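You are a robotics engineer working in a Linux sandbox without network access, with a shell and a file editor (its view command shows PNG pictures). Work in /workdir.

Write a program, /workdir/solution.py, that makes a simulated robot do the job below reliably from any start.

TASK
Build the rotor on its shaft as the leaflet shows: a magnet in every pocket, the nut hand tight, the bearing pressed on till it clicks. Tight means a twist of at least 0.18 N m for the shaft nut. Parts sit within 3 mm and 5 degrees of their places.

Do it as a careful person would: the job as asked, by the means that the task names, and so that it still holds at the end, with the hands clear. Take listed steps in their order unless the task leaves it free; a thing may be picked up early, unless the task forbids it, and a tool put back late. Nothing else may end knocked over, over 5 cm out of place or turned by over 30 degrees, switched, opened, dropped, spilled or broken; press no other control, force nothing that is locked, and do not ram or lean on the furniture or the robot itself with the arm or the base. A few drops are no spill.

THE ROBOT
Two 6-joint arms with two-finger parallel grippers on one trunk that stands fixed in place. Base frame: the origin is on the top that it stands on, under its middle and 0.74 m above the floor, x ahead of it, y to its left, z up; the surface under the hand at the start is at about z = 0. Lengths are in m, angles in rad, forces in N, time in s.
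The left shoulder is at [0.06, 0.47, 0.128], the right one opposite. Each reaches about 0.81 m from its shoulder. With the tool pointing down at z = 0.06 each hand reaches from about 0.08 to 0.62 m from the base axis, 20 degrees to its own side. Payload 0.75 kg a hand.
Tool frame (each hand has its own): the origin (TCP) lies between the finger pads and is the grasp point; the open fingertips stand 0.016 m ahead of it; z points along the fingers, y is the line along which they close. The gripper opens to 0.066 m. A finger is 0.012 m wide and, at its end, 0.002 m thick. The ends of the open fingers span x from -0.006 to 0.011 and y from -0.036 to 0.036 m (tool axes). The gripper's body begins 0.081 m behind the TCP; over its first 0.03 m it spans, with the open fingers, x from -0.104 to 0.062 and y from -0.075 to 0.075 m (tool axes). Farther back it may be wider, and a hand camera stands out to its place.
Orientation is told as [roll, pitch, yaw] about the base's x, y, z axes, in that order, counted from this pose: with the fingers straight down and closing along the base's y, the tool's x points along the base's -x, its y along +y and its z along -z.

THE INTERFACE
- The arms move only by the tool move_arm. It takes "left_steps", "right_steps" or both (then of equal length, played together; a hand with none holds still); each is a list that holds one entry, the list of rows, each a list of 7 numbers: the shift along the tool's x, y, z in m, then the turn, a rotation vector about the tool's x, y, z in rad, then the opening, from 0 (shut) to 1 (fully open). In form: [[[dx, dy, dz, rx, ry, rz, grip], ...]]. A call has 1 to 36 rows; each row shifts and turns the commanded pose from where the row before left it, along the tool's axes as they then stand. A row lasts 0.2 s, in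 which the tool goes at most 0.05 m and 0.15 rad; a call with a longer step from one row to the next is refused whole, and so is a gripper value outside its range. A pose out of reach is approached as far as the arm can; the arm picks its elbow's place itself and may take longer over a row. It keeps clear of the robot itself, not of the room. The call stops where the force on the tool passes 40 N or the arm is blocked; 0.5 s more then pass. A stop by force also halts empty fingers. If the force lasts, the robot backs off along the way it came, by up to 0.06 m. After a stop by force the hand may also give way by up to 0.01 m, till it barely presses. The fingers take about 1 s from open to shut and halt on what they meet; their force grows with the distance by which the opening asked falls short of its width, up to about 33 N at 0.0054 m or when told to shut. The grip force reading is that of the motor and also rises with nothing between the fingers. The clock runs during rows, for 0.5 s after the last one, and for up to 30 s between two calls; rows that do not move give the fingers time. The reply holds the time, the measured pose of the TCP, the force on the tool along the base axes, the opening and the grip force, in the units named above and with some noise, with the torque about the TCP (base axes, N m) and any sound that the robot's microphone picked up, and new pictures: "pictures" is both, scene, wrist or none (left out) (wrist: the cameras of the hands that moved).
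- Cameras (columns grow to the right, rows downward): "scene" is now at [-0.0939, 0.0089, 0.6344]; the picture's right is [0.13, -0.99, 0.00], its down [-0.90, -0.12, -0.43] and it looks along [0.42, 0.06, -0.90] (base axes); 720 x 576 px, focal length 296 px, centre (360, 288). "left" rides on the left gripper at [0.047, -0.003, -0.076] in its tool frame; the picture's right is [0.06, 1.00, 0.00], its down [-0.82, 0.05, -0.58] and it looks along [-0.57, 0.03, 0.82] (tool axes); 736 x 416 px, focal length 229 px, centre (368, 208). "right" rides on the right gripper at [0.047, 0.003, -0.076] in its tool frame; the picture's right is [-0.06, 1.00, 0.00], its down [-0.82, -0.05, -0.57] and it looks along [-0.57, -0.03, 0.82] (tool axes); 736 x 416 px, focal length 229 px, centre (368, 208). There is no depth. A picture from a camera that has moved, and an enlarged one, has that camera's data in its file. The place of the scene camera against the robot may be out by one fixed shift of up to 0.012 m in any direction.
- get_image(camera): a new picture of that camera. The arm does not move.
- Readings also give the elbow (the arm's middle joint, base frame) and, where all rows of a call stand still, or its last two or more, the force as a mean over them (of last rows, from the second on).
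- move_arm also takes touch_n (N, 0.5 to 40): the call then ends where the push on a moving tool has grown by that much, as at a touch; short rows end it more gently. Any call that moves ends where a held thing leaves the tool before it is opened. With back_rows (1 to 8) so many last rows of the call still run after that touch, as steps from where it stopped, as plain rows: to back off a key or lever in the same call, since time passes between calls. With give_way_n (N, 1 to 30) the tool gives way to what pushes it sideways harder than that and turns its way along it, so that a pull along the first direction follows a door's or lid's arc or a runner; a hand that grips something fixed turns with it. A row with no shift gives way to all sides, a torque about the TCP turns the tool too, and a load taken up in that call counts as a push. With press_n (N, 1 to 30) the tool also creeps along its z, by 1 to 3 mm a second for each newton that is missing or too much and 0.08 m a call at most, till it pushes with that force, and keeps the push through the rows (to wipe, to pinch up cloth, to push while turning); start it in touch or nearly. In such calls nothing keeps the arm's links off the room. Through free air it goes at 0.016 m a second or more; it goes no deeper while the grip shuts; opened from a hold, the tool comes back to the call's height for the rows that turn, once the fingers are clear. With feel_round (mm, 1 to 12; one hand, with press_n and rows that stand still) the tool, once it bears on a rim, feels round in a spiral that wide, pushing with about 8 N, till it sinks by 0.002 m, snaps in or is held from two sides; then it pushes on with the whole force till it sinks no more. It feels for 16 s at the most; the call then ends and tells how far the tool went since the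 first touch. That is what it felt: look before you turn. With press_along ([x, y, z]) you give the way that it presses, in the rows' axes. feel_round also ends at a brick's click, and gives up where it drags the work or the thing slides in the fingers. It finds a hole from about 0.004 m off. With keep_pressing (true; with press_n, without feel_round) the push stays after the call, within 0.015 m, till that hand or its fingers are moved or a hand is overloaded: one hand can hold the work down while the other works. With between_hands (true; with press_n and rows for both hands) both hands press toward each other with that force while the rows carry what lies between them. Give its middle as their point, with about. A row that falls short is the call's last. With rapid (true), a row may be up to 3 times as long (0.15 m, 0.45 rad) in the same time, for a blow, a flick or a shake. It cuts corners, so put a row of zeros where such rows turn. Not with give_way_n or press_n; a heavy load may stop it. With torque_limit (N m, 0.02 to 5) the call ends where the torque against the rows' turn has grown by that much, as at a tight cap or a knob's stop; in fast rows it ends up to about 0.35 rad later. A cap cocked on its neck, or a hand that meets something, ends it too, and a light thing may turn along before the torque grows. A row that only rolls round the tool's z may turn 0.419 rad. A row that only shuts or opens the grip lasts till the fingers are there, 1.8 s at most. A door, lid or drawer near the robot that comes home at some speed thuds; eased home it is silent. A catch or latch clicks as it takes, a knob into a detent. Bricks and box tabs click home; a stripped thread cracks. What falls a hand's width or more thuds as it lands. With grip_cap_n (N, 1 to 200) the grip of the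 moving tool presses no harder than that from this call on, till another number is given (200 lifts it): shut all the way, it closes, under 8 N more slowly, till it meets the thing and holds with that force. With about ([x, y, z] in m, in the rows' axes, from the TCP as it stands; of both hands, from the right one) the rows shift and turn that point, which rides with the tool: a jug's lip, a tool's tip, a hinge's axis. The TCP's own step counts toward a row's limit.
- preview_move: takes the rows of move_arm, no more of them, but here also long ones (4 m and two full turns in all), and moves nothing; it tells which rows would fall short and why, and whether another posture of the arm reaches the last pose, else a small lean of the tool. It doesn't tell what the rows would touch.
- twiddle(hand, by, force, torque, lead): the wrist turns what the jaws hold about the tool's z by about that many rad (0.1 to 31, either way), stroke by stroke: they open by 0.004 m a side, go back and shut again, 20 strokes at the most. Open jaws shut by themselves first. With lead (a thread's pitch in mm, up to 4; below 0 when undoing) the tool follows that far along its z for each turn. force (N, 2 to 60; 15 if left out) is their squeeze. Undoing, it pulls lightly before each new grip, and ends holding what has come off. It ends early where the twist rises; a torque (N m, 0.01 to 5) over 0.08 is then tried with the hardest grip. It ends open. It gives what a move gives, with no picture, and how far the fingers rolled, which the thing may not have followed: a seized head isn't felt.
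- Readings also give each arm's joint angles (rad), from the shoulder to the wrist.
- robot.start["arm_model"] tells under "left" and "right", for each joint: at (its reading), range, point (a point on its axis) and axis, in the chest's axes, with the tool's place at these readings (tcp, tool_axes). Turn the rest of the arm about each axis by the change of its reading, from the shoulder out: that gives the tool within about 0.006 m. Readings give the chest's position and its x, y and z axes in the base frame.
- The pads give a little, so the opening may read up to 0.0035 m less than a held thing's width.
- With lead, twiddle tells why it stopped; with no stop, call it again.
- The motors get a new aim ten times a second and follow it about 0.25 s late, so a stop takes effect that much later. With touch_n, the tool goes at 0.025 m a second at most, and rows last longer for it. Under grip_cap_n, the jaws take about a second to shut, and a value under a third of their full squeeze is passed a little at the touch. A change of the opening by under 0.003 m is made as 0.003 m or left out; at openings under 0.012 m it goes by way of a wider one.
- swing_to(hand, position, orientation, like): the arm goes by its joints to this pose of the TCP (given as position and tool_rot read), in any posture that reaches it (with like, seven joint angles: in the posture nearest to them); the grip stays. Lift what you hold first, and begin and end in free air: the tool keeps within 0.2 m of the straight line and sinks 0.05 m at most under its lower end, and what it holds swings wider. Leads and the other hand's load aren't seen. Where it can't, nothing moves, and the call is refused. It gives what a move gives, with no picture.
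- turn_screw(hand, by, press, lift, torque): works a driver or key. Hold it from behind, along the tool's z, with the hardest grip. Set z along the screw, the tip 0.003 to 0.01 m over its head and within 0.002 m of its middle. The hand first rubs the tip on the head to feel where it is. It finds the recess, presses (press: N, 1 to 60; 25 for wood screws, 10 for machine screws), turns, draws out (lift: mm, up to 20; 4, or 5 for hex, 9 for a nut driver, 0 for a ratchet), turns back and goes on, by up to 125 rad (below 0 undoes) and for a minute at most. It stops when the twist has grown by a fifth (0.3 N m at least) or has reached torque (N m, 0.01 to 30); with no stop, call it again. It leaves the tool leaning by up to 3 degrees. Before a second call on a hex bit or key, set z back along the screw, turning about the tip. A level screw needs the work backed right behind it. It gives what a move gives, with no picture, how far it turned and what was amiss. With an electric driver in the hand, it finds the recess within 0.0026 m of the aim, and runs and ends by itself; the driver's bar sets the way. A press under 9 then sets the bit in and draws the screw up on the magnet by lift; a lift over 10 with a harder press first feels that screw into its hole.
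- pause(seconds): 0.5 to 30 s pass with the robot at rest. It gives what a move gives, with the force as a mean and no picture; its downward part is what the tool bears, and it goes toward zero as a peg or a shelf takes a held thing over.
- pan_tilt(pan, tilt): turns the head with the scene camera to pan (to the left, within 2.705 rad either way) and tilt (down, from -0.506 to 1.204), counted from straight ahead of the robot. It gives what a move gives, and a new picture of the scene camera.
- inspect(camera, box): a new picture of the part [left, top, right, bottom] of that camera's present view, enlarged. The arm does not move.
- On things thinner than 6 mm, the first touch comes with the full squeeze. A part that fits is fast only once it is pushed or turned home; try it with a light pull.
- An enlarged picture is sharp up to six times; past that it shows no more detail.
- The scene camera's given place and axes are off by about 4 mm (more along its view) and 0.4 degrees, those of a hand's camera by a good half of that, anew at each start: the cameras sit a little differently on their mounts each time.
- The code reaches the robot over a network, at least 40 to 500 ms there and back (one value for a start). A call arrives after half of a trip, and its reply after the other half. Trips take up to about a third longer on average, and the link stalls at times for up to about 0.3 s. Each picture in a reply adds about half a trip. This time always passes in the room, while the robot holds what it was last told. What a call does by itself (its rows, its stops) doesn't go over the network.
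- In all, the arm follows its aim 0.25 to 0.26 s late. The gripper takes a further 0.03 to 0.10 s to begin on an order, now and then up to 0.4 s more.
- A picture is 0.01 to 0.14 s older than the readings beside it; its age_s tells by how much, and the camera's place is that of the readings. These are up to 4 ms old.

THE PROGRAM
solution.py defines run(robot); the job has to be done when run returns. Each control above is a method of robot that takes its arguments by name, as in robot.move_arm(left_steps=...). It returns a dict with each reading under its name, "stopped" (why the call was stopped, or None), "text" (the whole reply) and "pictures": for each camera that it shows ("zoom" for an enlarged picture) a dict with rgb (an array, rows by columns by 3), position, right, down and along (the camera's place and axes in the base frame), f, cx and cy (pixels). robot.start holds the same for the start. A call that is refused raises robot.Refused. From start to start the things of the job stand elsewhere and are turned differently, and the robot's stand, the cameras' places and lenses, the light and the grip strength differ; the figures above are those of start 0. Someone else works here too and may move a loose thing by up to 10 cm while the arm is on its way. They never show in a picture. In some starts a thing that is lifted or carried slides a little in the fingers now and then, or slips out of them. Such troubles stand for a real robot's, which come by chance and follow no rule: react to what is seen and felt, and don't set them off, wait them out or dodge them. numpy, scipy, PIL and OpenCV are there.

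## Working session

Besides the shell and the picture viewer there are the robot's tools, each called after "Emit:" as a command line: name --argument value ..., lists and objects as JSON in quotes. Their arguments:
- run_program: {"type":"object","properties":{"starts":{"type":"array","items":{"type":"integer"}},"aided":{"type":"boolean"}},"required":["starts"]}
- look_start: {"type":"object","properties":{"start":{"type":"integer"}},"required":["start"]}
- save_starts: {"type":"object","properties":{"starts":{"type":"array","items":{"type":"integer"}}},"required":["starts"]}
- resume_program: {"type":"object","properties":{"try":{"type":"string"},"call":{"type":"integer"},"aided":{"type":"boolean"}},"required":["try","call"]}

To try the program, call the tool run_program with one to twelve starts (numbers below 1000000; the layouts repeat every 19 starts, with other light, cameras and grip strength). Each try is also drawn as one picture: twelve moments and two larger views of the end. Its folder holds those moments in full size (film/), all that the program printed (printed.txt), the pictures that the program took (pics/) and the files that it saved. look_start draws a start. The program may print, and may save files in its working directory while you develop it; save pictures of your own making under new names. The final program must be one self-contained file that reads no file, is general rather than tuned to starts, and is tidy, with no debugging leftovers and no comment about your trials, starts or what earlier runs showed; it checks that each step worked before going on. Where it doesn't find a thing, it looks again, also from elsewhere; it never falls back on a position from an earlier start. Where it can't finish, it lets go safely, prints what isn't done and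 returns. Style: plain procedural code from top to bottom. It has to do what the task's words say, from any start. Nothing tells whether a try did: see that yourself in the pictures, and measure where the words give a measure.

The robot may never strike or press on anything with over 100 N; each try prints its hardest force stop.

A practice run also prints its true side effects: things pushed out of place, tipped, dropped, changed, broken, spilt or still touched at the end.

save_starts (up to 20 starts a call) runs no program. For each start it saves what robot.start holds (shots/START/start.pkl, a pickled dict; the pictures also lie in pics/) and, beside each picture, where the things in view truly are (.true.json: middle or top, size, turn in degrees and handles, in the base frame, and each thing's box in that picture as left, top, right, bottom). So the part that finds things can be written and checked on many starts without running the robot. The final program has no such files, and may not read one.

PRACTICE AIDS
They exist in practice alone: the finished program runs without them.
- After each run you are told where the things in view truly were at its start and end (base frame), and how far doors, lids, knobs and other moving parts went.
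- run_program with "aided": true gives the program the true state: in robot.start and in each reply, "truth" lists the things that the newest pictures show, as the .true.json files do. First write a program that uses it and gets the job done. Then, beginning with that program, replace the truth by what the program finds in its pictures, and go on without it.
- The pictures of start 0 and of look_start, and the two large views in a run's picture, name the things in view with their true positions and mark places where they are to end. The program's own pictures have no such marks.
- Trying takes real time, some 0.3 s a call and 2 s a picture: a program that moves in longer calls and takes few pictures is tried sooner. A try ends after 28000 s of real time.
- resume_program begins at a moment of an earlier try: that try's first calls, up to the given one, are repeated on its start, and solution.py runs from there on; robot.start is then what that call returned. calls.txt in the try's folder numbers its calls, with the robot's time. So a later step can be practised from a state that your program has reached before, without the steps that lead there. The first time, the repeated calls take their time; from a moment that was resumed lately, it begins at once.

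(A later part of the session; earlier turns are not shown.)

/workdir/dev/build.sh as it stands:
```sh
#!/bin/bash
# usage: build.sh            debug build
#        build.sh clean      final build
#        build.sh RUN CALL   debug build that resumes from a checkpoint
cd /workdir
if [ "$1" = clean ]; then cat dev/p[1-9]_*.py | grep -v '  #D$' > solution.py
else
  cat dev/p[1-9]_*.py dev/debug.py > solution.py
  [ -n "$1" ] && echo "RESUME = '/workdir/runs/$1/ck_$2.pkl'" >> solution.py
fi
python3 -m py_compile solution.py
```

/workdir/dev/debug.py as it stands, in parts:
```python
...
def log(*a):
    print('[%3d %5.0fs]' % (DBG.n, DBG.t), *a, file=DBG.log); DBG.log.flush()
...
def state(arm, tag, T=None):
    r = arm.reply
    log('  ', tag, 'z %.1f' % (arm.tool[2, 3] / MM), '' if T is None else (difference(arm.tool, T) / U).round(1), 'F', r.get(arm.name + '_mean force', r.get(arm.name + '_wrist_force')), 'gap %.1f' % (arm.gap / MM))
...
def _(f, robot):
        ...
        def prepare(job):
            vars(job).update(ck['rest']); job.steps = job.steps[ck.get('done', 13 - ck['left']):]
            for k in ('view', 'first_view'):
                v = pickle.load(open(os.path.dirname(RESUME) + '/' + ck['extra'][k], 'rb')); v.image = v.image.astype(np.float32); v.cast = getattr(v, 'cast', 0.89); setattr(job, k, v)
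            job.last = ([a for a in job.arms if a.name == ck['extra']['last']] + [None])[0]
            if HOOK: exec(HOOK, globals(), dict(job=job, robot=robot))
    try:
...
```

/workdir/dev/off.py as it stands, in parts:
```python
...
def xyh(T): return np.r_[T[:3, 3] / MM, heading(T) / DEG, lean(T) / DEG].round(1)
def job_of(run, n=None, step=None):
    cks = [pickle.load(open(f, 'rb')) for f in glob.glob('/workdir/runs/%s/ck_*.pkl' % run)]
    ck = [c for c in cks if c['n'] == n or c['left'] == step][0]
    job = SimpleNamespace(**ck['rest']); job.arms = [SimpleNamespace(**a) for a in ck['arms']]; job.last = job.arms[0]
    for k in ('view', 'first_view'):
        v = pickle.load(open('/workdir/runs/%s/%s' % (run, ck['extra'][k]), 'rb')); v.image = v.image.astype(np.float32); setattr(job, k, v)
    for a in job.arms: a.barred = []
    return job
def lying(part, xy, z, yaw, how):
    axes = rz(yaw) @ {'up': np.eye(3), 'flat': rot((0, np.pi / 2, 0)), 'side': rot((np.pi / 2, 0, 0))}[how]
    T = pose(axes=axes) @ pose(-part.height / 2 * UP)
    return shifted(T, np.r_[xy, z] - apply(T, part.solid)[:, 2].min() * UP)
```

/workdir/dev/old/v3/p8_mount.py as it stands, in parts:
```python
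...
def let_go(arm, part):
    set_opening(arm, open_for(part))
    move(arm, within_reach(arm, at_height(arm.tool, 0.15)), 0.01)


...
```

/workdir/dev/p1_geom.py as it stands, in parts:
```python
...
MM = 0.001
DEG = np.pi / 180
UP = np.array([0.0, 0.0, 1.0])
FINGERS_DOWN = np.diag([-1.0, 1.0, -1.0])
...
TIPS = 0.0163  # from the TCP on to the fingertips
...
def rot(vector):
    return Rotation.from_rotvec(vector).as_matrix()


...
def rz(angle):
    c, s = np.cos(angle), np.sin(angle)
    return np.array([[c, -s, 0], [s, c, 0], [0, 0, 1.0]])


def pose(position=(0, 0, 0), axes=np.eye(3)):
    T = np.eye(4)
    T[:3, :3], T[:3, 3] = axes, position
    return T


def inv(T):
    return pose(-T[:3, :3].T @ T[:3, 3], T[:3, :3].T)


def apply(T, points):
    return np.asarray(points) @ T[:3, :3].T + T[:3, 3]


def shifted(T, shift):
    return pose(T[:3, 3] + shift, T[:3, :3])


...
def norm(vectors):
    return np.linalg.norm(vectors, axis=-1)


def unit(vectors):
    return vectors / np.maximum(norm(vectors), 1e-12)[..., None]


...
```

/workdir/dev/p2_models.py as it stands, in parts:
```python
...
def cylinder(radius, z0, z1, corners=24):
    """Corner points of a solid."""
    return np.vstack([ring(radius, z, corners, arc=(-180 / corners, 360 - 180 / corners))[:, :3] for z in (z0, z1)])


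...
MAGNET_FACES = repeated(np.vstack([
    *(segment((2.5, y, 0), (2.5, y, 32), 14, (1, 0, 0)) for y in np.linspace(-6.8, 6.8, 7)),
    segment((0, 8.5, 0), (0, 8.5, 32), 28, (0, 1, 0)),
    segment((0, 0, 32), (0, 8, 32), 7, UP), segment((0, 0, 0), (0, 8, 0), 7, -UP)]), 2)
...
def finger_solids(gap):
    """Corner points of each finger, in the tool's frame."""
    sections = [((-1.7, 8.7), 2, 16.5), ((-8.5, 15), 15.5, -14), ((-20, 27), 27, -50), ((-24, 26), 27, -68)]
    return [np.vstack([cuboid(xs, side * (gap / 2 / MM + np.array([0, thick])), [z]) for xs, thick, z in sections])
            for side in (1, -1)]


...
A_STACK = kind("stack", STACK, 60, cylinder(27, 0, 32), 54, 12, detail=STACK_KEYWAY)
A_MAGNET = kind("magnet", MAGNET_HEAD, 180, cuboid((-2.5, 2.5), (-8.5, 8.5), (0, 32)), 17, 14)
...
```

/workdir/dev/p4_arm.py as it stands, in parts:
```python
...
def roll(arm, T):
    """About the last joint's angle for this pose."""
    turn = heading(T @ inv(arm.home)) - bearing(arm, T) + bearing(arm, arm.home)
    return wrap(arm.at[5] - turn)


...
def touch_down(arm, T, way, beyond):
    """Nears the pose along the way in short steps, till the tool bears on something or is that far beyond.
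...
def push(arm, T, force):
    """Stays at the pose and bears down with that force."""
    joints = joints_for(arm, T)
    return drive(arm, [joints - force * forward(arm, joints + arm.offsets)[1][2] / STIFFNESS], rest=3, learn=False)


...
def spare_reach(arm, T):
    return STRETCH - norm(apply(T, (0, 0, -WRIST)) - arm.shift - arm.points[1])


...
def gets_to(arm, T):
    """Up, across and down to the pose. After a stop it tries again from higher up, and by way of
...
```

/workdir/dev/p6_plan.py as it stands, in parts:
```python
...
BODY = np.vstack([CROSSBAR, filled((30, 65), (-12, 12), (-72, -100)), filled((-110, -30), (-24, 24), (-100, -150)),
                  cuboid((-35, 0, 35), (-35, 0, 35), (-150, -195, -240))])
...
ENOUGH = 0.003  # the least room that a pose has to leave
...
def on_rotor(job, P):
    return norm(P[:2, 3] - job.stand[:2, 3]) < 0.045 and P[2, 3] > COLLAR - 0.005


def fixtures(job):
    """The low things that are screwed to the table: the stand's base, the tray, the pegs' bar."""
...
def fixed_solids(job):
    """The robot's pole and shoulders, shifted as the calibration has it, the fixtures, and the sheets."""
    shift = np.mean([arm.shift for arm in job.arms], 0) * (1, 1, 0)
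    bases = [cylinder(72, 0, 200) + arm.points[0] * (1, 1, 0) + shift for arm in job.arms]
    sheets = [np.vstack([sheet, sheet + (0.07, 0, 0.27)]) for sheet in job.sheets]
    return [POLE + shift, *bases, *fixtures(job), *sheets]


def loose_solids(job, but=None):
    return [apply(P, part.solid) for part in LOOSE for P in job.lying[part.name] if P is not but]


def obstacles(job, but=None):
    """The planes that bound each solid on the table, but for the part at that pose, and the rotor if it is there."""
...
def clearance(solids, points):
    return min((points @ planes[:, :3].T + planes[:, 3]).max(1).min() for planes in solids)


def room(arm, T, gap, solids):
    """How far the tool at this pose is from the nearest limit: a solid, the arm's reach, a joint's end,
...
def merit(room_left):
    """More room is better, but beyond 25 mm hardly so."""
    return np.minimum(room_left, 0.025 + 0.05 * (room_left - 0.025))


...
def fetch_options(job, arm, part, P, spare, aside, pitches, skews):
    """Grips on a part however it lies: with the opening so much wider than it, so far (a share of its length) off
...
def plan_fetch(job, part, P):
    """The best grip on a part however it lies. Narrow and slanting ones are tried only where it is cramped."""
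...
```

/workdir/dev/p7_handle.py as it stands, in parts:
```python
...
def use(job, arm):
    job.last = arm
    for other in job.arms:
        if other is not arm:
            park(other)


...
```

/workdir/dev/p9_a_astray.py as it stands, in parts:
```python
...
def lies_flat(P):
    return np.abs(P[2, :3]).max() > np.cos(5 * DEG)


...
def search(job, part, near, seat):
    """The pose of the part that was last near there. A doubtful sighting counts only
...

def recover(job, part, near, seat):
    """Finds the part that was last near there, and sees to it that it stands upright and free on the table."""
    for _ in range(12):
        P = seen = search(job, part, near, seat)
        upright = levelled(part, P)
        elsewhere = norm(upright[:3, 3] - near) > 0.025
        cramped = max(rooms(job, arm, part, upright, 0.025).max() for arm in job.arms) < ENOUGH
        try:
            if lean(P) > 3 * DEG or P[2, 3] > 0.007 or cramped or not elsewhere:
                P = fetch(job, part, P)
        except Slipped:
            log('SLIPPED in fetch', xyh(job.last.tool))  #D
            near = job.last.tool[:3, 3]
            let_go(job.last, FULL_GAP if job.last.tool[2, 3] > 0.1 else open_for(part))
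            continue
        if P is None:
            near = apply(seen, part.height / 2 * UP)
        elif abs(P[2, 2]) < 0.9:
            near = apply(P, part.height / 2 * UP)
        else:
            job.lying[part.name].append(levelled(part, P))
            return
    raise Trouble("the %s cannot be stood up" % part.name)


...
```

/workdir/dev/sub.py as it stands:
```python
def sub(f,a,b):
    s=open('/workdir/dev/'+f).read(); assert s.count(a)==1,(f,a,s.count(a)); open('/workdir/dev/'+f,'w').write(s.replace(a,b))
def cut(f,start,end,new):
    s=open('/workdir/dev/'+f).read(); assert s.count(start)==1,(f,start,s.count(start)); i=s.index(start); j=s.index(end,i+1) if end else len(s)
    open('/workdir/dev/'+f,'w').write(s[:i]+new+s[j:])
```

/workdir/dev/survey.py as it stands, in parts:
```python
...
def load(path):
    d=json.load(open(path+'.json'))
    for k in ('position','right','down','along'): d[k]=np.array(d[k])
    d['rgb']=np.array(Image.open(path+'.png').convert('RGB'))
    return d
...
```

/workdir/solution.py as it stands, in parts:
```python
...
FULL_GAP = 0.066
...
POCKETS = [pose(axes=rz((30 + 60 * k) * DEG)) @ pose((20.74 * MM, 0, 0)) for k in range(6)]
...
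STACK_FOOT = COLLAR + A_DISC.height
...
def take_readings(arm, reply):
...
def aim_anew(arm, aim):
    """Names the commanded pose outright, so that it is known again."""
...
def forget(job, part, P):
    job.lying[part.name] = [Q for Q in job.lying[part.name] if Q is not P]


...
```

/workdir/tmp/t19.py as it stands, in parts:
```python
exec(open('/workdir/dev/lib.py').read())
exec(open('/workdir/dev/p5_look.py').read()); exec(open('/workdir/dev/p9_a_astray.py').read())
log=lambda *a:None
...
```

```bash
cd /workdir && cat > /tmp/t2.py <<'E'
import os
os.environ['OMP_NUM_THREADS']=os.environ['OPENBLAS_NUM_THREADS']='1'
exec(open('/workdir/dev/off.py').read())
from multiprocessing import Pool
RUNS={6: '069_start139', 2: '077_start154', 13: '081_start1115', 0: '077_start152', 1: '077_start153', 12: '069_start145', 16: '077_start149', 4: '077_start156', 10: '069_start143', 11: '069_start144', 14: '077_start147', 15: '077_start148', 17: '077_start150', 18: '077_start151', 3: '077_start155', 5: '069_start138', 7: '069_start140', 8: '072_start1072', 9: '069_start142'}
def one(k):
    job = job_of(RUNS[k], step=10); rng=np.random.default_rng(k); out=[]
    job.failed=[]
    while len(out)<14:
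        r,a,yaw=rng.uniform(0.033,0.09),rng.uniform(0,2*np.pi),rng.uniform(0,np.pi)
        xy=job.stand[:2,3]+r*np.array([np.cos(a),np.sin(a)])
        loc=apply(inv(job.stand),np.r_[xy,0])
        z=0.012 if np.abs(loc[:2]).max()<0.055 else 0
        P=lying(A_MAGNET,xy,z,yaw,'side')
        pts=apply(P,MAGNET_FACES[:,:3])
        sh=np.mean([a_.shift for a_ in job.arms],0)
        sol=[ConvexHull(s).equations for s in fixtures(job)+loose_solids(job)+[apply(job.stand,cylinder(23.5,0,24)),cylinder(52,0,45)+sh*(1,1,0)]]
        if clearance(sol,pts+0.0003*UP)<0: continue
        p=plan_fetch(job,A_MAGNET,P)
        out.append((k,r,xy,yaw,z,p.worth,p.room))
    return out,job.stand[:2,3]
if __name__=='__main__':
    with Pool(2) as pool: res=pool.map(one,sorted(RUNS))
    pickle.dump(res,open('/tmp/feas.pkl','wb'))
    for out,s in res: print(out[0][0],(s/MM).round(),' '.join('%d:%d'%(o[1]/MM,round(o[6]/MM))+('!' if o[5]<-0.015 else '') for o in sorted(out,key=lambda o:o[1])))
    a=np.array([(o[5],o[6]) for out,_ in res for o in out]); print(len(a),np.mean(a[:,0]<-0.015),np.mean(a[:,1]<0))
E
time python3 /tmp/t2.py
```

```text
0 [248.  11.] 37:11 40:10 43:11 46:7 53:10 56:13 67:6 68:13 74:20 78:15 81:6 83:16 86:18 88:20
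1 [260.   1.] 34:11 41:11 43:10 44:10 46:10 48:12 48:9 48:13 51:10 77:15 83:29 87:20 87:15 87:20
2 [160.  96.] 38:10 39:10 42:8 43:10 44:11 47:10 51:13 52:10 54:13 55:10 62:11 70:4 80:11 81:3
3 [202.  -8.] 37:10 39:11 45:13 49:10 54:10 57:6 60:7 71:14 76:10 77:24 83:19 86:12 87:20 88:12
4 [156. -59.] 35:11 37:10 42:11 43:10 43:8 45:10 54:7 61:11 78:11 79:20 83:-4 86:6 86:6 87:3
5 [260.   6.] 33:6 44:11 46:10 46:10 49:11 55:13 56:8 69:19 71:13 72:8 73:14 78:21 78:15 89:15
6 [241.  43.] 33:11 36:11 39:11 40:10 53:10 54:13 63:11 77:12 77:13 81:25 82:14 83:27 83:11 88:12
7 [199.  53.] 33:11 41:8 41:8 42:6 43:7 45:12 45:10 47:12 51:10 54:10 54:13 67:11 68:9 85:15
8 [204. -38.] 33:10 35:10 43:11 43:10 46:7 47:11 50:10 51:13 51:12 67:12 73:18 83:16 88:19 89:17
9 [144. -58.] 40:10 42:8 45:7 50:10 54:13 76:6 77:14 77:9 77:14 77:10 78:15 82:7 82:16 83:11
10 [155. -60.] 40:10 40:10 41:13 41:9 48:8 57:12 69:21 76:20 80:14 81:14 81:15 86:7 87:20 87:8
11 [246.   5.] 37:10 40:10 42:11 44:11 45:10 52:13 53:10 68:13 70:13 72:13 77:15 79:24 81:7 84:21
12 [95.  1.] 34:10 36:11 39:9 42:6 43:-12! 47:10 47:11 49:13 49:8 71:9 72:1 75:7 81:22 86:7
13 [101. -42.] 36:11 37:-15 42:10 45:-1 47:10 64:-5 67:8 67:8 67:9 75:24 77:24 82:17 87:16 89:7
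14 [196. -40.] 37:8 42:11 45:11 57:11 59:11 69:14 71:14 72:11 74:13 76:11 80:16 82:6 83:16 88:14
15 [251. -14.] 35:11 47:13 47:10 47:11 52:13 52:10 64:-3 72:11 73:15 76:21 81:17 82:20 84:20 84:28
16 [155.  -4.] 37:10 37:10 40:7 40:6 41:9 41:11 44:0 50:4 53:12 55:13 56:11 78:11 82:23 89:20
17 [190. -13.] 33:5 33:11 37:10 39:10 44:7 46:7 50:6 52:13 53:10 59:13 60:13 60:11 81:11 85:26
18 [154.   5.] 34:9 35:11 37:10 39:10 43:5 52:13 55:10 72:11 74:13 75:3 81:20 82:6 84:18 85:20
266 0.0037593984962406013 0.02631578947368421
real	4m29.295s
user	8m23.617s
sys	0m0.841s
```

```bash
cd /workdir && cat > /tmp/t3.py <<'E'
exec(open('/workdir/dev/off.py').read())
job = job_of('081_start1115', step=10); job.failed=[]
off = job.stand[:2,3]-(0.1,-0.05)
P = lying(A_MAGNET, np.array((0.056,-0.039))+off, 0.012, 8*DEG, 'side')
print(P[:3,2])
solids=obstacles(job,P)
nf=len(fixed_solids(job)); names=['pole','baseL','baseR','plate','tray','trayplate']+['fix%d'%k for k in range(nf-6)]+['loose%d'%k for k in range(len(loose_solids(job,P)))]+['shaft1','shaft2','stack','nut']
def why(arm,T,gap):
    corners = np.array(finger_solids(gap)).reshape(2, -1, 4, 3)
    fingers = apply(T, np.linspace(corners[:, :-1], corners[:, 1:], 4).reshape(-1, 3)) + 0.003 * UP
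    body=apply(T,BODY)
    items=[('body-'+n,clearance([s],body)) for n,s in zip(names,solids)]+[('fing-'+n,3*clearance([s],fingers)) for n,s in zip(names,solids)]+[('table',body[:,2].min()),('reach',spare_reach(arm,T))]
    return ' '.join('%s %.0f'%(n,v/MM) for n,v in sorted(items,key=lambda i:i[1])[:3])
slants = 0, 14, -14, 23, -23, 32, -34, 40, -47
opts=[]
for aside in (0,0.3,-0.3,0.4,-0.4):
  for arm in job.arms:
    for o in fetch_options(job,arm,A_MAGNET,P,0.007,aside,slants,(0,15,-15)):
        o.aside=aside; opts.append(o)
for o in sorted(opts,key=lambda o:-o.room)[:16]:
    print(o.arm.name,o.aside,'worth %.0f room %.0f gap %.0f'%(o.worth/MM,o.room/MM,o.gap/MM),xyh(o.tool),o.tool[:3,2],why(o.arm,o.tool,o.gap))
print()
for o in sorted([o for o in opts if o.gap<0.03 and o.tool[1,2]>0.3],key=lambda o:-o.room)[:12]:
    print(o.arm.name,o.aside,'worth %.0f room %.0f gap %.0f'%(o.worth/MM,o.room/MM,o.gap/MM),xyh(o.tool),o.tool[:3,2],why(o.arm,o.tool,o.gap))
E
python3 /tmp/t3.py
```

```text
[ 0.14 -0.99  0.  ]
left 0.3 worth -15 room -13 gap 39 [ 59.2 -31.1  30.8   0.  180. ] [ 0.  0. -1.] fing-stack -13 body-pole -12 fing-pole -9
right 0.3 worth -15 room -13 gap 39 [ 59.2 -31.1  30.8   0.  180. ] [ 0.  0. -1.] fing-stack -13 body-pole -12 fing-pole -9
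left 0.4 worth -16 room -13 gap 39 [ 58.7 -31.2  30.8   0.  180. ] [ 0.  0. -1.] fing-stack -13 body-pole -13 fing-pole -10
right 0.4 worth -16 room -13 gap 39 [ 58.7 -31.2  30.8   0.  180. ] [ 0.  0. -1.] fing-stack -13 body-pole -13 fing-pole -10
left -0.4 worth -20 room -14 gap 39 [ 65.9 -32.5  30.8   0.  180. ] [ 0.  0. -1.] body-pole -14 fing-stack -13 body-nut -5
right -0.4 worth -20 room -14 gap 39 [ 65.9 -32.5  30.8   0.  180. ] [ 0.  0. -1.] body-pole -14 fing-stack -13 body-nut -5
left -0.3 worth -21 room -15 gap 39 [ 64.6 -32.3  30.8   0.  180. ] [ 0.  0. -1.] body-pole -15 fing-stack -13 body-nut -5
right -0.3 worth -21 room -15 gap 39 [ 64.6 -32.3  30.8   0.  180. ] [ 0.  0. -1.] body-pole -15 fing-stack -13 body-nut -5
left 0 worth -16 room -16 gap 39 [ 60.7 -30.9  30.8   0.  180. ] [ 0.  0. -1.] fing-stack -16 body-pole -12 body-nut -5
right 0 worth -16 room -16 gap 39 [ 60.7 -30.9  30.8   0.  180. ] [ 0.  0. -1.] fing-stack -16 body-pole -12 body-nut -5
left 0 worth -22 room -19 gap 39 [ 60.7 -31.8  30.8   0.  180. ] [ 0.  0. -1.] body-pole -19 fing-stack -6 body-nut -5
right 0 worth -22 room -19 gap 39 [ 60.7 -31.8  30.8   0.  180. ] [ 0.  0. -1.] body-pole -19 fing-stack -6 body-nut -5
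right 0.4 worth -29 room -19 gap 20 [ 55.3 -47.   31.   83.  146. ] [ 0.07  0.56 -0.83] fing-stack -19 body-pole 2 body-nut 7
left -0.3 worth -23 room -21 gap 39 [ 62.2 -30.7  30.8   0.  180. ] [ 0.  0. -1.] fing-stack -21 body-pole -11 fing-nut -8
right -0.3 worth -23 room -21 gap 39 [ 62.2 -30.7  30.8   0.  180. ] [ 0.  0. -1.] fing-stack -21 body-pole -11 fing-nut -8
left 0.3 worth -28 room -22 gap 39 [ 56.8 -31.3  30.8   0.  180. ] [ 0.  0. -1.] body-pole -22 body-nut -5 fing-pole 2

right 0.4 worth -29 room -19 gap 20 [ 55.3 -47.   31.   83.  146. ] [ 0.07  0.56 -0.83] fing-stack -19 body-pole 2 body-nut 7
left 0 worth -24 room -22 gap 12 [ 58.2 -38.6  28.6 -82.  157. ] [-0.05  0.39 -0.92] fing-stack -22 fing-nut -13 body-nut -7
right 0 worth -24 room -22 gap 12 [ 58.2 -38.6  28.6 -82.  157. ] [-0.05  0.39 -0.92] fing-stack -22 fing-nut -13 body-nut -7
left 0 worth -25 room -23 gap 12 [ 57.3 -32.2  31.3  98.  157. ] [-0.05  0.39 -0.92] fing-stack -23 body-nut -7 body-pole -7
right 0 worth -25 room -23 gap 12 [ 57.3 -32.2  31.3  98.  157. ] [-0.05  0.39 -0.92] fing-stack -23 body-nut -7 body-pole -7
right -0.4 worth -32 room -23 gap 20 [ 54.6 -52.5  27.4 -97.  148. ] [ 0.06  0.53 -0.85] fing-stack -23 body-pole 4 body-nut 10
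right -0.4 worth -34 room -24 gap 20 [ 54.5 -53.4  26.1 -97.  140. ] [ 0.08  0.64 -0.77] fing-stack -12 fing-plate 10 body-pole 14
right -0.3 worth -33 room -24 gap 20 [ 54.9 -50.2  26.1 -97.  140. ] [ 0.08  0.64 -0.77] fing-stack -17 fing-plate 10 body-pole 11
right 0.3 worth -35 room -27 gap 20 [ 55.7 -43.8  31.   83.  146. ] [ 0.07  0.56 -0.83] fing-stack -27 body-pole -1 body-nut 4
left 0.4 worth -36 room -27 gap 20 [ 57.9 -25.8  28.6 -97.  157. ] [ 0.05  0.39 -0.92] fing-stack -27 body-pole -26 fing-nut -13
right 0.4 worth -36 room -27 gap 20 [ 57.9 -25.8  28.6 -97.  157. ] [ 0.05  0.39 -0.92] fing-stack -27 body-pole -26 fing-nut -13
left -0.3 worth -35 room -28 gap 20 [ 58.3 -22.6  31.3  83.  157. ] [ 0.05  0.39 -0.92] fing-stack -28 body-pole -27 fing-nut -10
```

```bash
cd /workdir && python3 - <<'E'
exec(open('/workdir/dev/sub.py').read())
s=open('dev/p6_plan.py').read()
s=s.rstrip('\n')+'''


def way_into_the_open(job, part, P):
    """The level shift that takes the part at P furthest from tall things without running it into low ones."""
    solids, corners = obstacles(job, P), apply(P, part.solid)
    top = corners * (1, 1, 0) + corners[:, 2].max() * UP
    outline = np.linspace(top, np.roll(top, 1, 0), 5).reshape(-1, 3)
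    options = []
    for angle, length in product(np.arange(0, 360, 15) * DEG, (0.025, 0.04)):
        way = length * rz(angle)[:, 0]
        overlap = min(0, clearance(solids, np.vstack([outline + share * way for share in np.linspace(0.2, 1, 5)])))
        openness = np.mean([clearance(solids, top.mean(0)[None] + way + z * UP) for z in (0.015, 0.035, 0.06)])
        options.append((openness + 5 * overlap, way))
    return max(options, key=lambda option: option[0])[1]


def plan_drag(job, part, P):
    """The best pose for the shut fingertips to bear on the part at P and draw it into the open."""
    solids, corners, way = obstacles(job, P), apply(P, part.solid), way_into_the_open(job, part, P)
    spot = corners.mean(0) * (1, 1, 0) + corners[:, 2].max() * UP + 0.2 * np.ptp(corners @ unit(way)) * unit(way)
    options = []
    for arm, yaw, pitch in product(job.arms, np.arange(0, 360, 20) * DEG, np.radians((0, 20, -20, 32, -32))):
        T = pose(spot, rz(yaw) @ rot((0, pitch, 0)) @ FINGERS_DOWN) @ pose((-0.0035, 0, -TIPS))
        room_left = min(room(arm, shifted(T, shift), 0, solids) for shift in (0.04 * UP, 0 * way, way))
        options.append(SimpleNamespace(worth=merit(room_left) - 0.005 * abs(pitch), arm=arm, tool=T, way=way))
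    return max(options, key=lambda option: option.worth)


'''
open('dev/p6_plan.py','w').write(s)
E
tail -c 300 dev/old/v18/p6_plan.py | od -c | tail -3
cat > /tmp/t4.py <<'E'
exec(open('/workdir/dev/off.py').read())
exec(open('/tmp/t2.py').read().split('\n')[4])
res=pickle.load(open('/tmp/feas.pkl','rb'))
cases=[o for out,_ in res for o in out if o[6]<0.002]
job = job_of('081_start1115', step=10)
cases.insert(0,(13,0,np.array((0.056,-0.039))+job.stand[:2,3]-(0.1,-0.05),8*DEG,0.012,0,-0.013))
for k,r,xy,yaw,z,w,rm in cases:
    job = job_of(RUNS[k], step=10); job.failed=[]
    P=lying(A_MAGNET,xy,z,yaw,'side')
    t=time.time(); d=plan_drag(job,A_MAGNET,P); t=time.time()-t
    Q=shifted(P,d.way); loc=apply(inv(job.stand),apply(Q,0.016*UP))
    if np.abs(loc[:2]).max()>0.055: Q=shifted(Q,-z*UP)
    print(k,(xy/MM).round(),z,'room %.0f'%(rm/MM),'drag worth %.0f'%(d.worth/MM),d.arm.name,xyh(d.tool),(d.way/MM).round(),'after %.0f'%(plan_fetch(job,A_MAGNET,Q).room/MM),'%.1fs'%t)
E
python3 /tmp/t4.py
```

```text
0000420                   b   r   e   a   k  \n                   r   e
0000440   t   u   r   n       b   e   s   t  \n  \n  \n
0000454
13 [ 57. -31.] 0.012 room -13 drag worth -4 right [ 54.8 -38.6  45.5 100.  160. ] [-20. -35.   0.] after 1 2.2s
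4 [94. -3.] 0 room -4 drag worth 16 left [  97.1    6.8   32.7 -120.   148. ] [ 0. 40.  0.] after 20 2.3s
12 [70. 36.] 0.012 room -12 drag worth 14 left [  72.7   46.    44.7 -120.   148. ] [ 0. 40.  0.] after 16 2.5s
12 [ 42. -48.] 0.012 room 1 drag worth 11 right [ 46.9 -58.9  43.1 -60.  160. ] [ 10. -39.   0.] after 10 2.4s
13 [ 66. -28.] 0.012 room -15 drag worth -12 left [ 66.6 -33.7  45.3   0.  180. ] [-20. -35.   0.] after 7 2.4s
13 [ 58. -57.] 0.012 room -1 drag worth 3 right [ 56.1 -70.8  43.1 -80.  160. ] [-20. -35.   0.] after 11 2.5s
13 [ 40. -61.] 0 room -5 drag worth -1 right [  34.9  -73.4   31.1 -100.   160. ] [-28. -28.   0.] after 17 2.4s
15 [312. -37.] 0 room -3 drag worth 11 right [313.5 -39.4  33.5 100.  160. ] [40.  0.  0.] after 7 2.4s
16 [112.   7.] 0.012 room -0 drag worth -1 left [110.7  18.4  43.1  80.  160. ] [-28.  28.   0.] after -3 2.1s
```

```bash
cd /workdir && cat > /tmp/t5.py <<'E'
src=open('/tmp/t3.py').read().split('slants =')[0]
exec(src)
for xy,yaw in (((0.056,-0.039),8),((0.065,-0.036),[o for out,_ in pickle.load(open('/tmp/feas.pkl','rb')) for o in out if o[0]==13 and o[6]<-0.01][0][3]/DEG)):
  P = lying(A_MAGNET, np.array(xy)+off, 0.012, yaw*DEG, 'side'); solids=obstacles(job,P)
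  corners=apply(P,A_MAGNET.solid); way=way_into_the_open(job,A_MAGNET,P); print(yaw,way/MM)
  for share in (0.2,0.32):
    spot = corners.mean(0) * (1, 1, 0) + corners[:, 2].max() * UP + share * np.ptp(corners @ unit(way)) * unit(way)
    opts=[]
    for arm, yaw, pitch in product(job.arms, np.arange(0, 360, 10) * DEG, np.radians((0, 20, -20, 26,-26, 32, -32, 40,-40))):
        T = pose(spot, rz(yaw) @ rot((0, pitch, 0)) @ FINGERS_DOWN) @ pose((-0.0035, 0, -TIPS))
        rs=[room(arm, shifted(T, shift), 0, solids) for shift in (0.04 * UP, 0 * way, way)]
        opts.append((min(rs),arm,T,rs))
    for r,arm,T,rs in sorted(opts,key=lambda o:-o[0])[:5]:
        print(share,arm.name,xyh(T),np.round(np.array(rs)/MM),why(arm,T,0),'|',why(arm,shifted(T,way),0))
E
python3 /tmp/t5.py
```

```text
[ 0.14 -0.99  0.  ]
8 [-20.   -34.64   0.  ]
0.2 right [ 55.1 -40.2  45.2 100.  154. ] [15. -1.  4.] fing-stack -1 body-shaft2 1 body-nut 5 | body-nut 14 body-pole 15 body-shaft2 16
0.2 right [ 56.2 -46.4  42.1 -80.  154. ] [18. -1.  2.] fing-stack -1 body-shaft2 -1 body-nut 5 | body-nut 14 body-shaft2 22 body-stack 25
0.2 right [ 54.8 -38.6  45.5 100.  160. ] [ 6. -2.  5.] body-pole -2 body-shaft2 -1 body-nut 5 | body-pole 5 body-shaft2 6 body-nut 12
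0.2 right [ 55.9 -45.   43.1 -80.  160. ] [11. -2.  7.] body-shaft2 -2 body-pole 4 body-nut 4 | body-nut 12 body-shaft2 12 body-pole 24
0.2 right [ 54.4 -40.3  45.2  90.  154. ] [ 4. -5.  3.] body-pole -5 fing-stack -1 body-shaft2 1 | body-nut 18 body-pole 20 body-shaft2 28
0.32 right [ 54.5 -49.4  42.1 -80.  154. ] [19.  2.  2.] body-shaft2 2 fing-stack 3 body-nut 6 | body-nut 15 body-shaft2 24 body-stack 27
0.32 right [ 53.4 -43.2  45.2 100.  154. ] [16.  1.  3.] body-shaft2 1 fing-stack 3 body-nut 5 | body-pole 14 body-nut 16 body-shaft2 18
0.32 right [ 54.2 -48.   43.1 -80.  160. ] [12. -0.  6.] body-shaft2 -0 fing-stack 5 body-nut 6 | body-nut 13 body-shaft2 14 body-shaft1 25
0.32 right [ 53.1 -41.5  45.5 100.  160. ] [ 7. -1.  4.] body-shaft2 -1 body-pole 0 body-nut 5 | body-pole 4 body-shaft2 8 body-nut 14
0.32 right [ 56.2 -48.9  42.1 -70.  154. ] [17. -2.  7.] body-shaft2 -2 fing-stack 2 body-nut 2 | body-nut 10 body-shaft2 12 body-stack 22
147.18667945406534 [-20.   -34.64   0.  ]
0.2 right [  58.5  -46.3   39.2 -110.   140. ] [ 2. -6.  1.] body-pole -6 fing-stack 1 body-nut 20 | body-pole 22 body-stack 43 body-loose1 44
0.2 right [ 60.4 -41.3  43.7  70.  140. ] [-0. -8.  1.] body-pole -8 fing-stack 0 body-nut 19 | body-pole 18 body-loose1 43 body-tray 44
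0.2 left [ 66.5 -34.   45.3   0.  180. ] [  5. -12.  -5.] fing-stack -12 body-pole -6 body-shaft2 -3 | body-pole -5 body-nut 9 body-shaft2 14
0.2 right [ 66.5 -34.   45.3   0.  180. ] [  5. -12.  -5.] fing-stack -12 body-pole -6 body-shaft2 -3 | body-pole -5 body-nut 9 body-shaft2 14
0.2 right [  59.   -44.9   41.  -110.   148. ] [ -3. -13.   4.] body-pole -13 fing-stack -11 body-nut 12 | body-pole 11 body-nut 35 body-stack 38
0.32 right [  56.6  -49.7   39.2 -110.   140. ] [ 3. -4.  2.] body-pole -4 fing-stack 10 body-nut 21 | body-pole 26 fing-fix3 43 body-loose1 44
0.32 right [ 58.4 -44.7  43.7  70.  140. ] [ 1. -7.  2.] body-pole -7 fing-stack 9 body-nut 22 | body-pole 21 fing-fix3 43 body-tray 44
0.32 left [ 64.4 -38.5  45.3   0.  180. ] [ 5. -8. -4.] body-pole -8 fing-stack -8 body-shaft2 -3 | body-pole -4 body-shaft2 2 body-nut 9
0.32 right [ 64.4 -38.5  45.3   0.  180. ] [ 5. -8. -4.] body-pole -8 fing-stack -8 body-shaft2 -3 | body-pole -4 body-shaft2 2 body-nut 9
0.32 left [ 64.6 -37.3  45.3   0.  180. ] [ 5. -9. -6.] fing-stack -9 body-pole -6 fing-nut -2 | body-pole -6 body-nut 9 body-shaft2 15
```

```bash
cd /workdir && python3 - <<'E'
exec(open('/workdir/dev/sub.py').read())
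f='dev/p6_plan.py'
sub(f,"+ 0.2 * np.ptp(corners @ unit(way))","+ 0.32 * np.ptp(corners @ unit(way))")
sub(f,"np.arange(0, 360, 20) * DEG, np.radians((0, 20, -20, 32, -32)))","np.arange(0, 360, 10) * DEG, np.radians((0, 26, -26, 38, -38)))")
f='dev/p9_a_astray.py'
sub(f,'''def recover(job, part, near, seat):''','''def draws_out(job, part, P):
    """Draws a part that lies too cramped for a grip into the open, under the shut fingertips.
    Gives the place that it is to have come to, or None if it has been left alone."""
    middle = apply(P, part.height / 2 * UP)
    tried = sum(norm(middle - place) < 0.008 for place, _ in job.failed)
    if part is A_STACK or on_rotor(job, P) or not lies_flat(P) or tried > 1 or plan_fetch(job, part, P).room > -ENOUGH:
        return None
    plan = plan_drag(job, part, P)
    arm, T = plan.arm, plan.tool
    log('drag', arm.name, '%.3f' % plan.worth, xyh(T), plan.way / MM)  #D
    if plan.worth < -2 * ENOUGH:
        return None
    job.failed.append((middle, UP))
    use(job, arm)
    arm.opening = 0
    if gets_to(arm, shifted(T, 0.04 * UP)) and touch_down(arm, T, -UP, 0.012):
        start = arm.tool
        for share in np.linspace(0, 1, 7):
            push(arm, shifted(start, share * plan.way), 6)
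            state(arm, 'drag', shifted(start, share * plan.way))  #D
    let_go(arm, 0)
    return middle + plan.way


def recover(job, part, near, seat):''')
sub(f,'''        P = seen = search(job, part, near, seat)
''','''        P = seen = search(job, part, near, seat)
        drawn_to = draws_out(job, part, P)
        if drawn_to is not None:
            near = drawn_to
            continue
''')
E
dev/build.sh && echo ok; grep -n "push(" dev/p8_mount.py
```

```text
ok
258:        pressed = push(arm, T, force)Traceback (most recent call last):
  File "<stdin>", line 3, in <module>
  File "<string>", line 2, in sub
FileNotFoundError: [Errno 2] No such file or directory: '/workdir/dev/dev/p6_plan.py'
```

Emit:
run_program --starts '[1134]'

```text
start 1134: the program ran to its end; ended at 961 s after 539 calls; force stops 0; side effects: none; picture: runs/085_start1134/film.png
truly, at the start (base frame, m): lamination stack middle [0.206, 0.055, 0.016], turned 51.0 degrees; brass end disc middle [0.065, 0.092, 0.017], turned -120.0 degrees; brass end disc middle [0.065, 0.188, 0.017], turned -40.0 degrees; magnet blank middle [0.072, -0.19, 0.02], turned -90.0 degrees; magnet blank middle [0.072, -0.24, 0.02], turned -90.0 degrees; magnet blank middle [0.072, -0.29, 0.02], turned -90.0 degrees; magnet blank middle [0.128, -0.19, 0.02], turned -90.0 degrees; magnet blank middle [0.128, -0.24, 0.02], turned -90.0 degrees; magnet blank middle [0.128, -0.29, 0.02], turned -90.0 degrees; shaft nut middle [0.211, -0.283, 0.005], turned -143.0 degrees; rotor bearing middle [0.228, -0.351, 0.005], turned -149.0 degrees; clipboard middle [0.365, 0.41, 0.009], turned -95.0 degrees
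truly, at the end (base frame, m): lamination stack middle [0.1, -0.05, 0.066], turned -92.0 degrees; brass end disc middle [0.1, -0.05, 0.085], turned -93.0 degrees; brass end disc middle [0.1, -0.05, 0.047], turned -89.0 degrees; shaft nut middle [0.1, -0.05, 0.092], turned 104.0 degrees; rotor bearing middle [0.1, -0.05, 0.104], turned 91.0 degrees; clipboard middle [0.365, 0.41, 0.009], turned -95.0 degrees
The nut is tightened with 0.33 N m.
The bearing is home, with a click.
```

```bash
cd /workdir && python3 - <<'E'
exec(open('/workdir/dev/sub.py').read())
f='p6_plan.py'
sub(f,"+ 0.2 * np.ptp(corners @ unit(way))","+ 0.32 * np.ptp(corners @ unit(way))")
sub(f,"np.arange(0, 360, 20) * DEG, np.radians((0, 20, -20, 32, -32)))","np.arange(0, 360, 10) * DEG, np.radians((0, 26, -26, 38, -38)))")
f='p9_a_astray.py'
sub(f,'''def recover(job, part, near, seat):''','''def draws_out(job, part, P):
    """Draws a part that lies too cramped for a grip into the open, under the shut fingertips.
    Gives the place that it is to have come to, or None if it has been left alone."""
    middle = apply(P, part.height / 2 * UP)
    tried = sum(norm(middle - place) < 0.008 for place, _ in job.failed)
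    if part is A_STACK or on_rotor(job, P) or not lies_flat(P) or tried > 1 or plan_fetch(job, part, P).room > -ENOUGH:
        return None
    plan = plan_drag(job, part, P)
    arm, T = plan.arm, plan.tool
    log('drag', arm.name, '%.3f' % plan.worth, xyh(T), plan.way / MM)  #D
    if plan.worth < -2 * ENOUGH:
        return None
    job.failed.append((middle, UP))
    use(job, arm)
    arm.opening = 0
    if gets_to(arm, shifted(T, 0.04 * UP)) and touch_down(arm, T, -UP, 0.012):
        start = arm.tool
        for share in np.linspace(0, 1, 7):
            push(arm, shifted(start, share * plan.way), 6)
            state(arm, 'drag', shifted(start, share * plan.way))  #D
    let_go(arm, 0)
    return middle + plan.way


def recover(job, part, near, seat):''')
sub(f,'''        P = seen = search(job, part, near, seat)
''','''        P = seen = search(job, part, near, seat)
        drawn_to = draws_out(job, part, P)
        if drawn_to is not None:
            near = drawn_to
            continue
''')
E
grep "=====" runs/085_start1134/log.txt | head -5; sed -n '140,148p' runs/084_start1134/calls.txt
```

```text
[ 30    49s] ===== first disc checkpoint 30
[ 76   121s] ===== stack checkpoint 76
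[123   206s] ===== magnet 1 checkpoint 123
[162   263s] ===== magnet 2 checkpoint 162
[195   315s] ===== magnet 3 checkpoint 195
140 232.5 s inspect
141 234.6 s move_arm
142 236.6 s move_arm
143 238.2 s move_arm
144 239.5 s move_arm
145 241.4 s move_arm
146 243.2 s move_arm
147 244.5 s move_arm
148 248.7 s move_arm
```

```bash
cd /workdir && cat > /tmp/hook.txt <<'E'
HOOK = '''
for arm in job.arms:
    take_readings(arm, robot.start); arm.opening = FULL_GAP; aim_anew(arm, arm.read)
gone = job.lying['magnet'][int(np.argmin([norm(Q[:2, 3] - np.array((0.072, -0.182))) for Q in job.lying['magnet']]))]
forget(job, A_MAGNET, gone)
recover(job, A_MAGNET, job.stand[:3, 3] + (0, -0.03, 0.15), job.stand @ pose(STACK_FOOT * UP) @ POCKETS[0])
log('RECOVERED', xyh(job.lying['magnet'][-1]))
'''
E
sed -i 's/if HOOK: exec(HOOK, globals(), dict(job=job, robot=robot))/if HOOK: exec(HOOK, dict(globals(), job=job, robot=robot))/' dev/debug.py
dev/build.sh 085_start1134 123 && cat /tmp/hook.txt >> solution.py && echo built
```

```text
built
```

Emit:
resume_program --try "084_start1134" --call 156

```text
start 1134: the program ran to its end; ended at 991 s after 338 calls; force stops 0; side effects: none; picture: runs/086_start1134/film.png
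truly, at the start (base frame, m): lamination stack middle [0.206, 0.055, 0.016], turned 51.0 degrees; brass end disc middle [0.065, 0.092, 0.017], turned -120.0 degrees; brass end disc middle [0.065, 0.188, 0.017], turned -40.0 degrees; magnet blank middle [0.072, -0.19, 0.02], turned -90.0 degrees; magnet blank middle [0.072, -0.24, 0.02], turned -90.0 degrees; magnet blank middle [0.072, -0.29, 0.02], turned -90.0 degrees; magnet blank middle [0.128, -0.19, 0.02], turned -90.0 degrees; magnet blank middle [0.128, -0.24, 0.02], turned -90.0 degrees; magnet blank middle [0.128, -0.29, 0.02], turned -90.0 degrees; shaft nut middle [0.211, -0.283, 0.005], turned -143.0 degrees; rotor bearing middle [0.228, -0.351, 0.005], turned -149.0 degrees; clipboard middle [0.365, 0.41, 0.009], turned -95.0 degrees
truly, at the end (base frame, m): lamination stack middle [0.1, -0.05, 0.066], turned -90.0 degrees; brass end disc middle [0.065, 0.092, 0.017], turned -120.0 degrees; brass end disc middle [0.1, -0.05, 0.047], turned -90.0 degrees; magnet blank middle [0.056, -0.039, 0.015], turned 12.0 degrees; magnet blank middle [0.072, -0.24, 0.02], turned -90.0 degrees; magnet blank middle [0.072, -0.29, 0.02], turned -90.0 degrees; magnet blank middle [0.128, -0.19, 0.02], turned -90.0 degrees; magnet blank middle [0.128, -0.24, 0.02], turned -90.0 degrees; magnet blank middle [0.128, -0.29, 0.02], turned -90.0 degrees; shaft nut middle [0.211, -0.283, 0.005], turned -143.0 degrees; rotor bearing middle [0.228, -0.351, 0.005], turned -149.0 degrees; clipboard middle [0.365, 0.41, 0.009], turned -95.0 degrees
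Not done: magnet 1, magnet 2, magnet 3, magnet 4, magnet 5, magnet 6, second disc, nut, tightening the nut, bearing - the magnet is not to be seen where a hand can get it
```

```bash
cd /workdir && cut -c1-220 runs/086_start1134/log.txt | head -70
```

```text
[133   286s] look_for magnet [ 94.01 -58.24  81.7 ] 0.025 0.36 [ 76.2 -48.7  77.1 168.6  17.3] [ 75. -44.  92.] 
[142   296s] new things [[82.0, -89.0, 0.0], [62.0, -44.0, 0.0], [191.0, 29.0, 0.0], [94.0, -248.0, 0.0], [-247.0, -293.0, 0.0], [314.0, 309.0, 0.0], [-240.0, 291.0, 0.0], [586.0, -339.0, 0.0], [633.0, -424.0, 0.0]] near
[151   315s] look_for magnet [ 94.01 -88.24   0.  ] 0.025 0.21 [  84.4 -114.4    8.3 -101.7   72.6] [  69. -116.   13.] 
[161   340s] look_for magnet [ 62.02 -43.78   0.  ] 0.025 0.28 [ 40.8 -16.3  -0.9 -21.5  19.6] [ 45. -20.  14.] 
[171   362s] look_for magnet [191.33  28.69   0.  ] 0.025 0.02 [ 179.5  -10.4    8.5 -150.    90. ] [172.   3.   9.] 
[181   385s] look_for magnet [  94.41 -247.99    0.  ] 0.025 0.11 [ 124.2 -284.8   18.1 -126.8   66.6] [ 121. -270.   24.] 
[191   410s] look_for magnet [-246.84 -292.63    0.  ] 0.025 0.08 [-267.7 -270.3   -2.7   -4.1   21.5] [-263. -273.   12.] 
[201   433s] look_for magnet [  67.28 -199.92    0.  ] 0.025 0.23 [  85.3 -171.8   18.1 -101.2   43.3] [  77. -179.   30.] 
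[211   455s] look_for magnet [ 123.28 -199.95    0.  ] 0.025 0.25 [  92.8 -172.7   23.8   63.5   63.8] [ 107. -175.   31.] 
[221   485s] look_for magnet [  67.25 -249.92    0.  ] 0.025 0.08 [  50.5 -244.    12.5 -175.2   23.6] [  44. -244.   27.] 
[231   509s] look_for magnet [ 123.25 -249.95    0.  ] 0.025 0.09 [ 136.  -217.2    3.1  -21.6   29.8] [ 141. -224.   17.] 
[241   532s] look_for magnet [201.03  46.85   0.  ] 0.025 0.02 [165.6  45.8   8.5  60.   90. ] [179.  38.   9.] 
[252   559s] look_for magnet [59.31 83.84  0.  ] 0.025 0.23 [ 71.9  96.1   3.1 101.3  90.1] [ 69. 112.   3.] 
[264   598s] look_for magnet [  67.22 -299.92    0.  ] 0.025 0.26 [  90.9 -328.5    5.2   77.2   23.7] [  93. -322.   20.] 
[273   621s] look_for magnet [ 94.01 -58.24  81.7 ] 0.025 0.33 [108.4 -54.2  86.7  66.3  16.5] [109. -59. 102.] 
[282   639s] look_for magnet [120. -80.   0.] 0.08 0.19 [ 139.7 -111.9   11.6   90.4   90.3] [140. -96.  11.] 
[292   655s] look_for magnet [-40. -80.   0.] 0.08 0.12 [-21.6 -13.6   0.3  17.   90.1] [-6. -9.  0.] 
[302   674s] look_for magnet [ 120. -240.    0.] 0.08 0.24 [  65.  -201.3    1.   176.3    3.2] [  64. -201.   17.] 
[313   694s] look_for magnet [120.  80.   0.] 0.08 0.16 [ 77.9  -1.9   7.5 -88.2  90.4] [62. -2.  7.] 
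[324   716s] look_for magnet [280. -80.   0.] 0.08 0.07 [340.2 -62.7   4.9 171.8  90.1] [342. -47.   5.] 
[334   734s] look_for magnet [ -40. -240.    0.] 0.08 0.05 [  39.5 -215.    15.9   90.3   89.7] [  39. -199.   16.] 
[345   757s] look_for magnet [-40.  80.   0.] 0.08 0.04 [ 14.3  -4.7  12.7 174.8  90.4] [-2. -3. 13.] 
[356   778s] look_for magnet [ 280. -240.    0.] 0.08 0.16 [ 328.7 -237.2   13.9  111.3   90. ] [ 343. -231.   14.] 
[367   798s] look_for magnet [280.  80.   0.] 0.08 0.03 [ 327.7   40.7   14.2 -115.8   90.4] [321.  26.  14.] 
[377   815s] look_for magnet [120. 240.   0.] 0.08 0.24 [ 76.4 198.    3.5 179.4  90.3] [ 60. 198.   3.] 
[389   846s] look_for magnet [ -40. -400.    0.] 0.08 0.13 [ -93.1 -423.7   13.4  -90.4   90. ] [-109. -424.   13.] 
[400   872s] look_for magnet [-40. 240.   0.] 0.08 0.20 [ 39.4 191.   12.3  -1.    1.2] [ 39. 191.  28.] 
[411   898s] look_for magnet [ 280. -400.    0.] 0.08 0.06 [ 230.1 -383.2   10.4  141.8   89.9] [ 240. -371.   10.] 
[422   916s] look_for magnet [280. 240.   0.] 0.08 0.16 [ 226.4  296.7   11.3 -104.1   89.7] [211. 301.  11.] 
[433   935s] look_for magnet [ 440. -400.    0.] 0.08 0.03 [ 408.1 -387.9   -2.   -23.1    0.2] [ 408. -388.   14.] 
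[446   969s] look_for magnet [-40. 400.   0.] 0.08 0.20 [-120.6  415.5    1.6 -159.9    2.4] [-121.  415.   18.] 
[446   969s] TROUBLE Trouble('the magnet is not to be seen where a hand can get it') Traceback (most recent call last):
  File "solution.py", line 2117, in run
    prepare(job)
    ~~~~~~~^^^^^
  File "solution.py", line 2227, in prepare
    if HOOK: exec(HOOK, dict(globals(), job=job, robot=robot))
             ~~~~^^^^^^^^^^^^^^^^^^^^^^^^^^^^^^^^^^^^^^^^^^^^^
  File "<string>", line 6, in <module>
  File "solution.py", line 1940, in recover
    P = seen = search(job, part, near, seat)
               ~~~~~~^^^^^^^^^^^^^^^^^^^^^^^
  File "solution.py", line 1869, in search
    raise Trouble("the %s is not to be seen where a hand can get it" % part.name)
<run_path>.Trouble: the magnet is not to be seen where a hand can get it

[451   979s]    >> move_arm ["left hand out of reach, approached as far as the arm can: row 5 (row 5: the arm would meet the robot's body; short by 0.016 m and 0.017 rad)"]
[452   980s]    >> move_arm ['left hand out of reach, approached as far as the arm can: row 1 (row 1: joint 1 at its end (1 is at the shoulder); short by 0.018 m and 0.0 rad)']
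[453   981s]    >> move_arm ["left hand out of reach, approached as far as the arm can: row 1 (row 1: the arm would meet the robot's body; short by 0.019 m and 0.017 rad)"]
[454   982s]    >> move_arm ["left hand out of reach, approached as far as the arm can: row 1 (row 1: the arm would meet the robot's body; short by 0.026 m and 0.052 rad)"]
[455   984s]    >> move_arm ['left hand out of reach, approached as far as the arm can: row 1 (row 1: joint 1 at its end (1 is at the shoulder); short by 0.031 m and 0.0 rad)']
[456   985s]    >> move_arm ["left hand out of reach, approached as far as the arm can: row 1 (row 1: the arm can't take that pose from this posture; short by 0.022 m and 0.035 rad)"]
[458   987s]    >> move_arm ["left hand out of reach, approached as far as the arm can: row 1 (row 1: the arm can't take that pose from this posture; short by 0.02 m and 0.052 rad)"]
```

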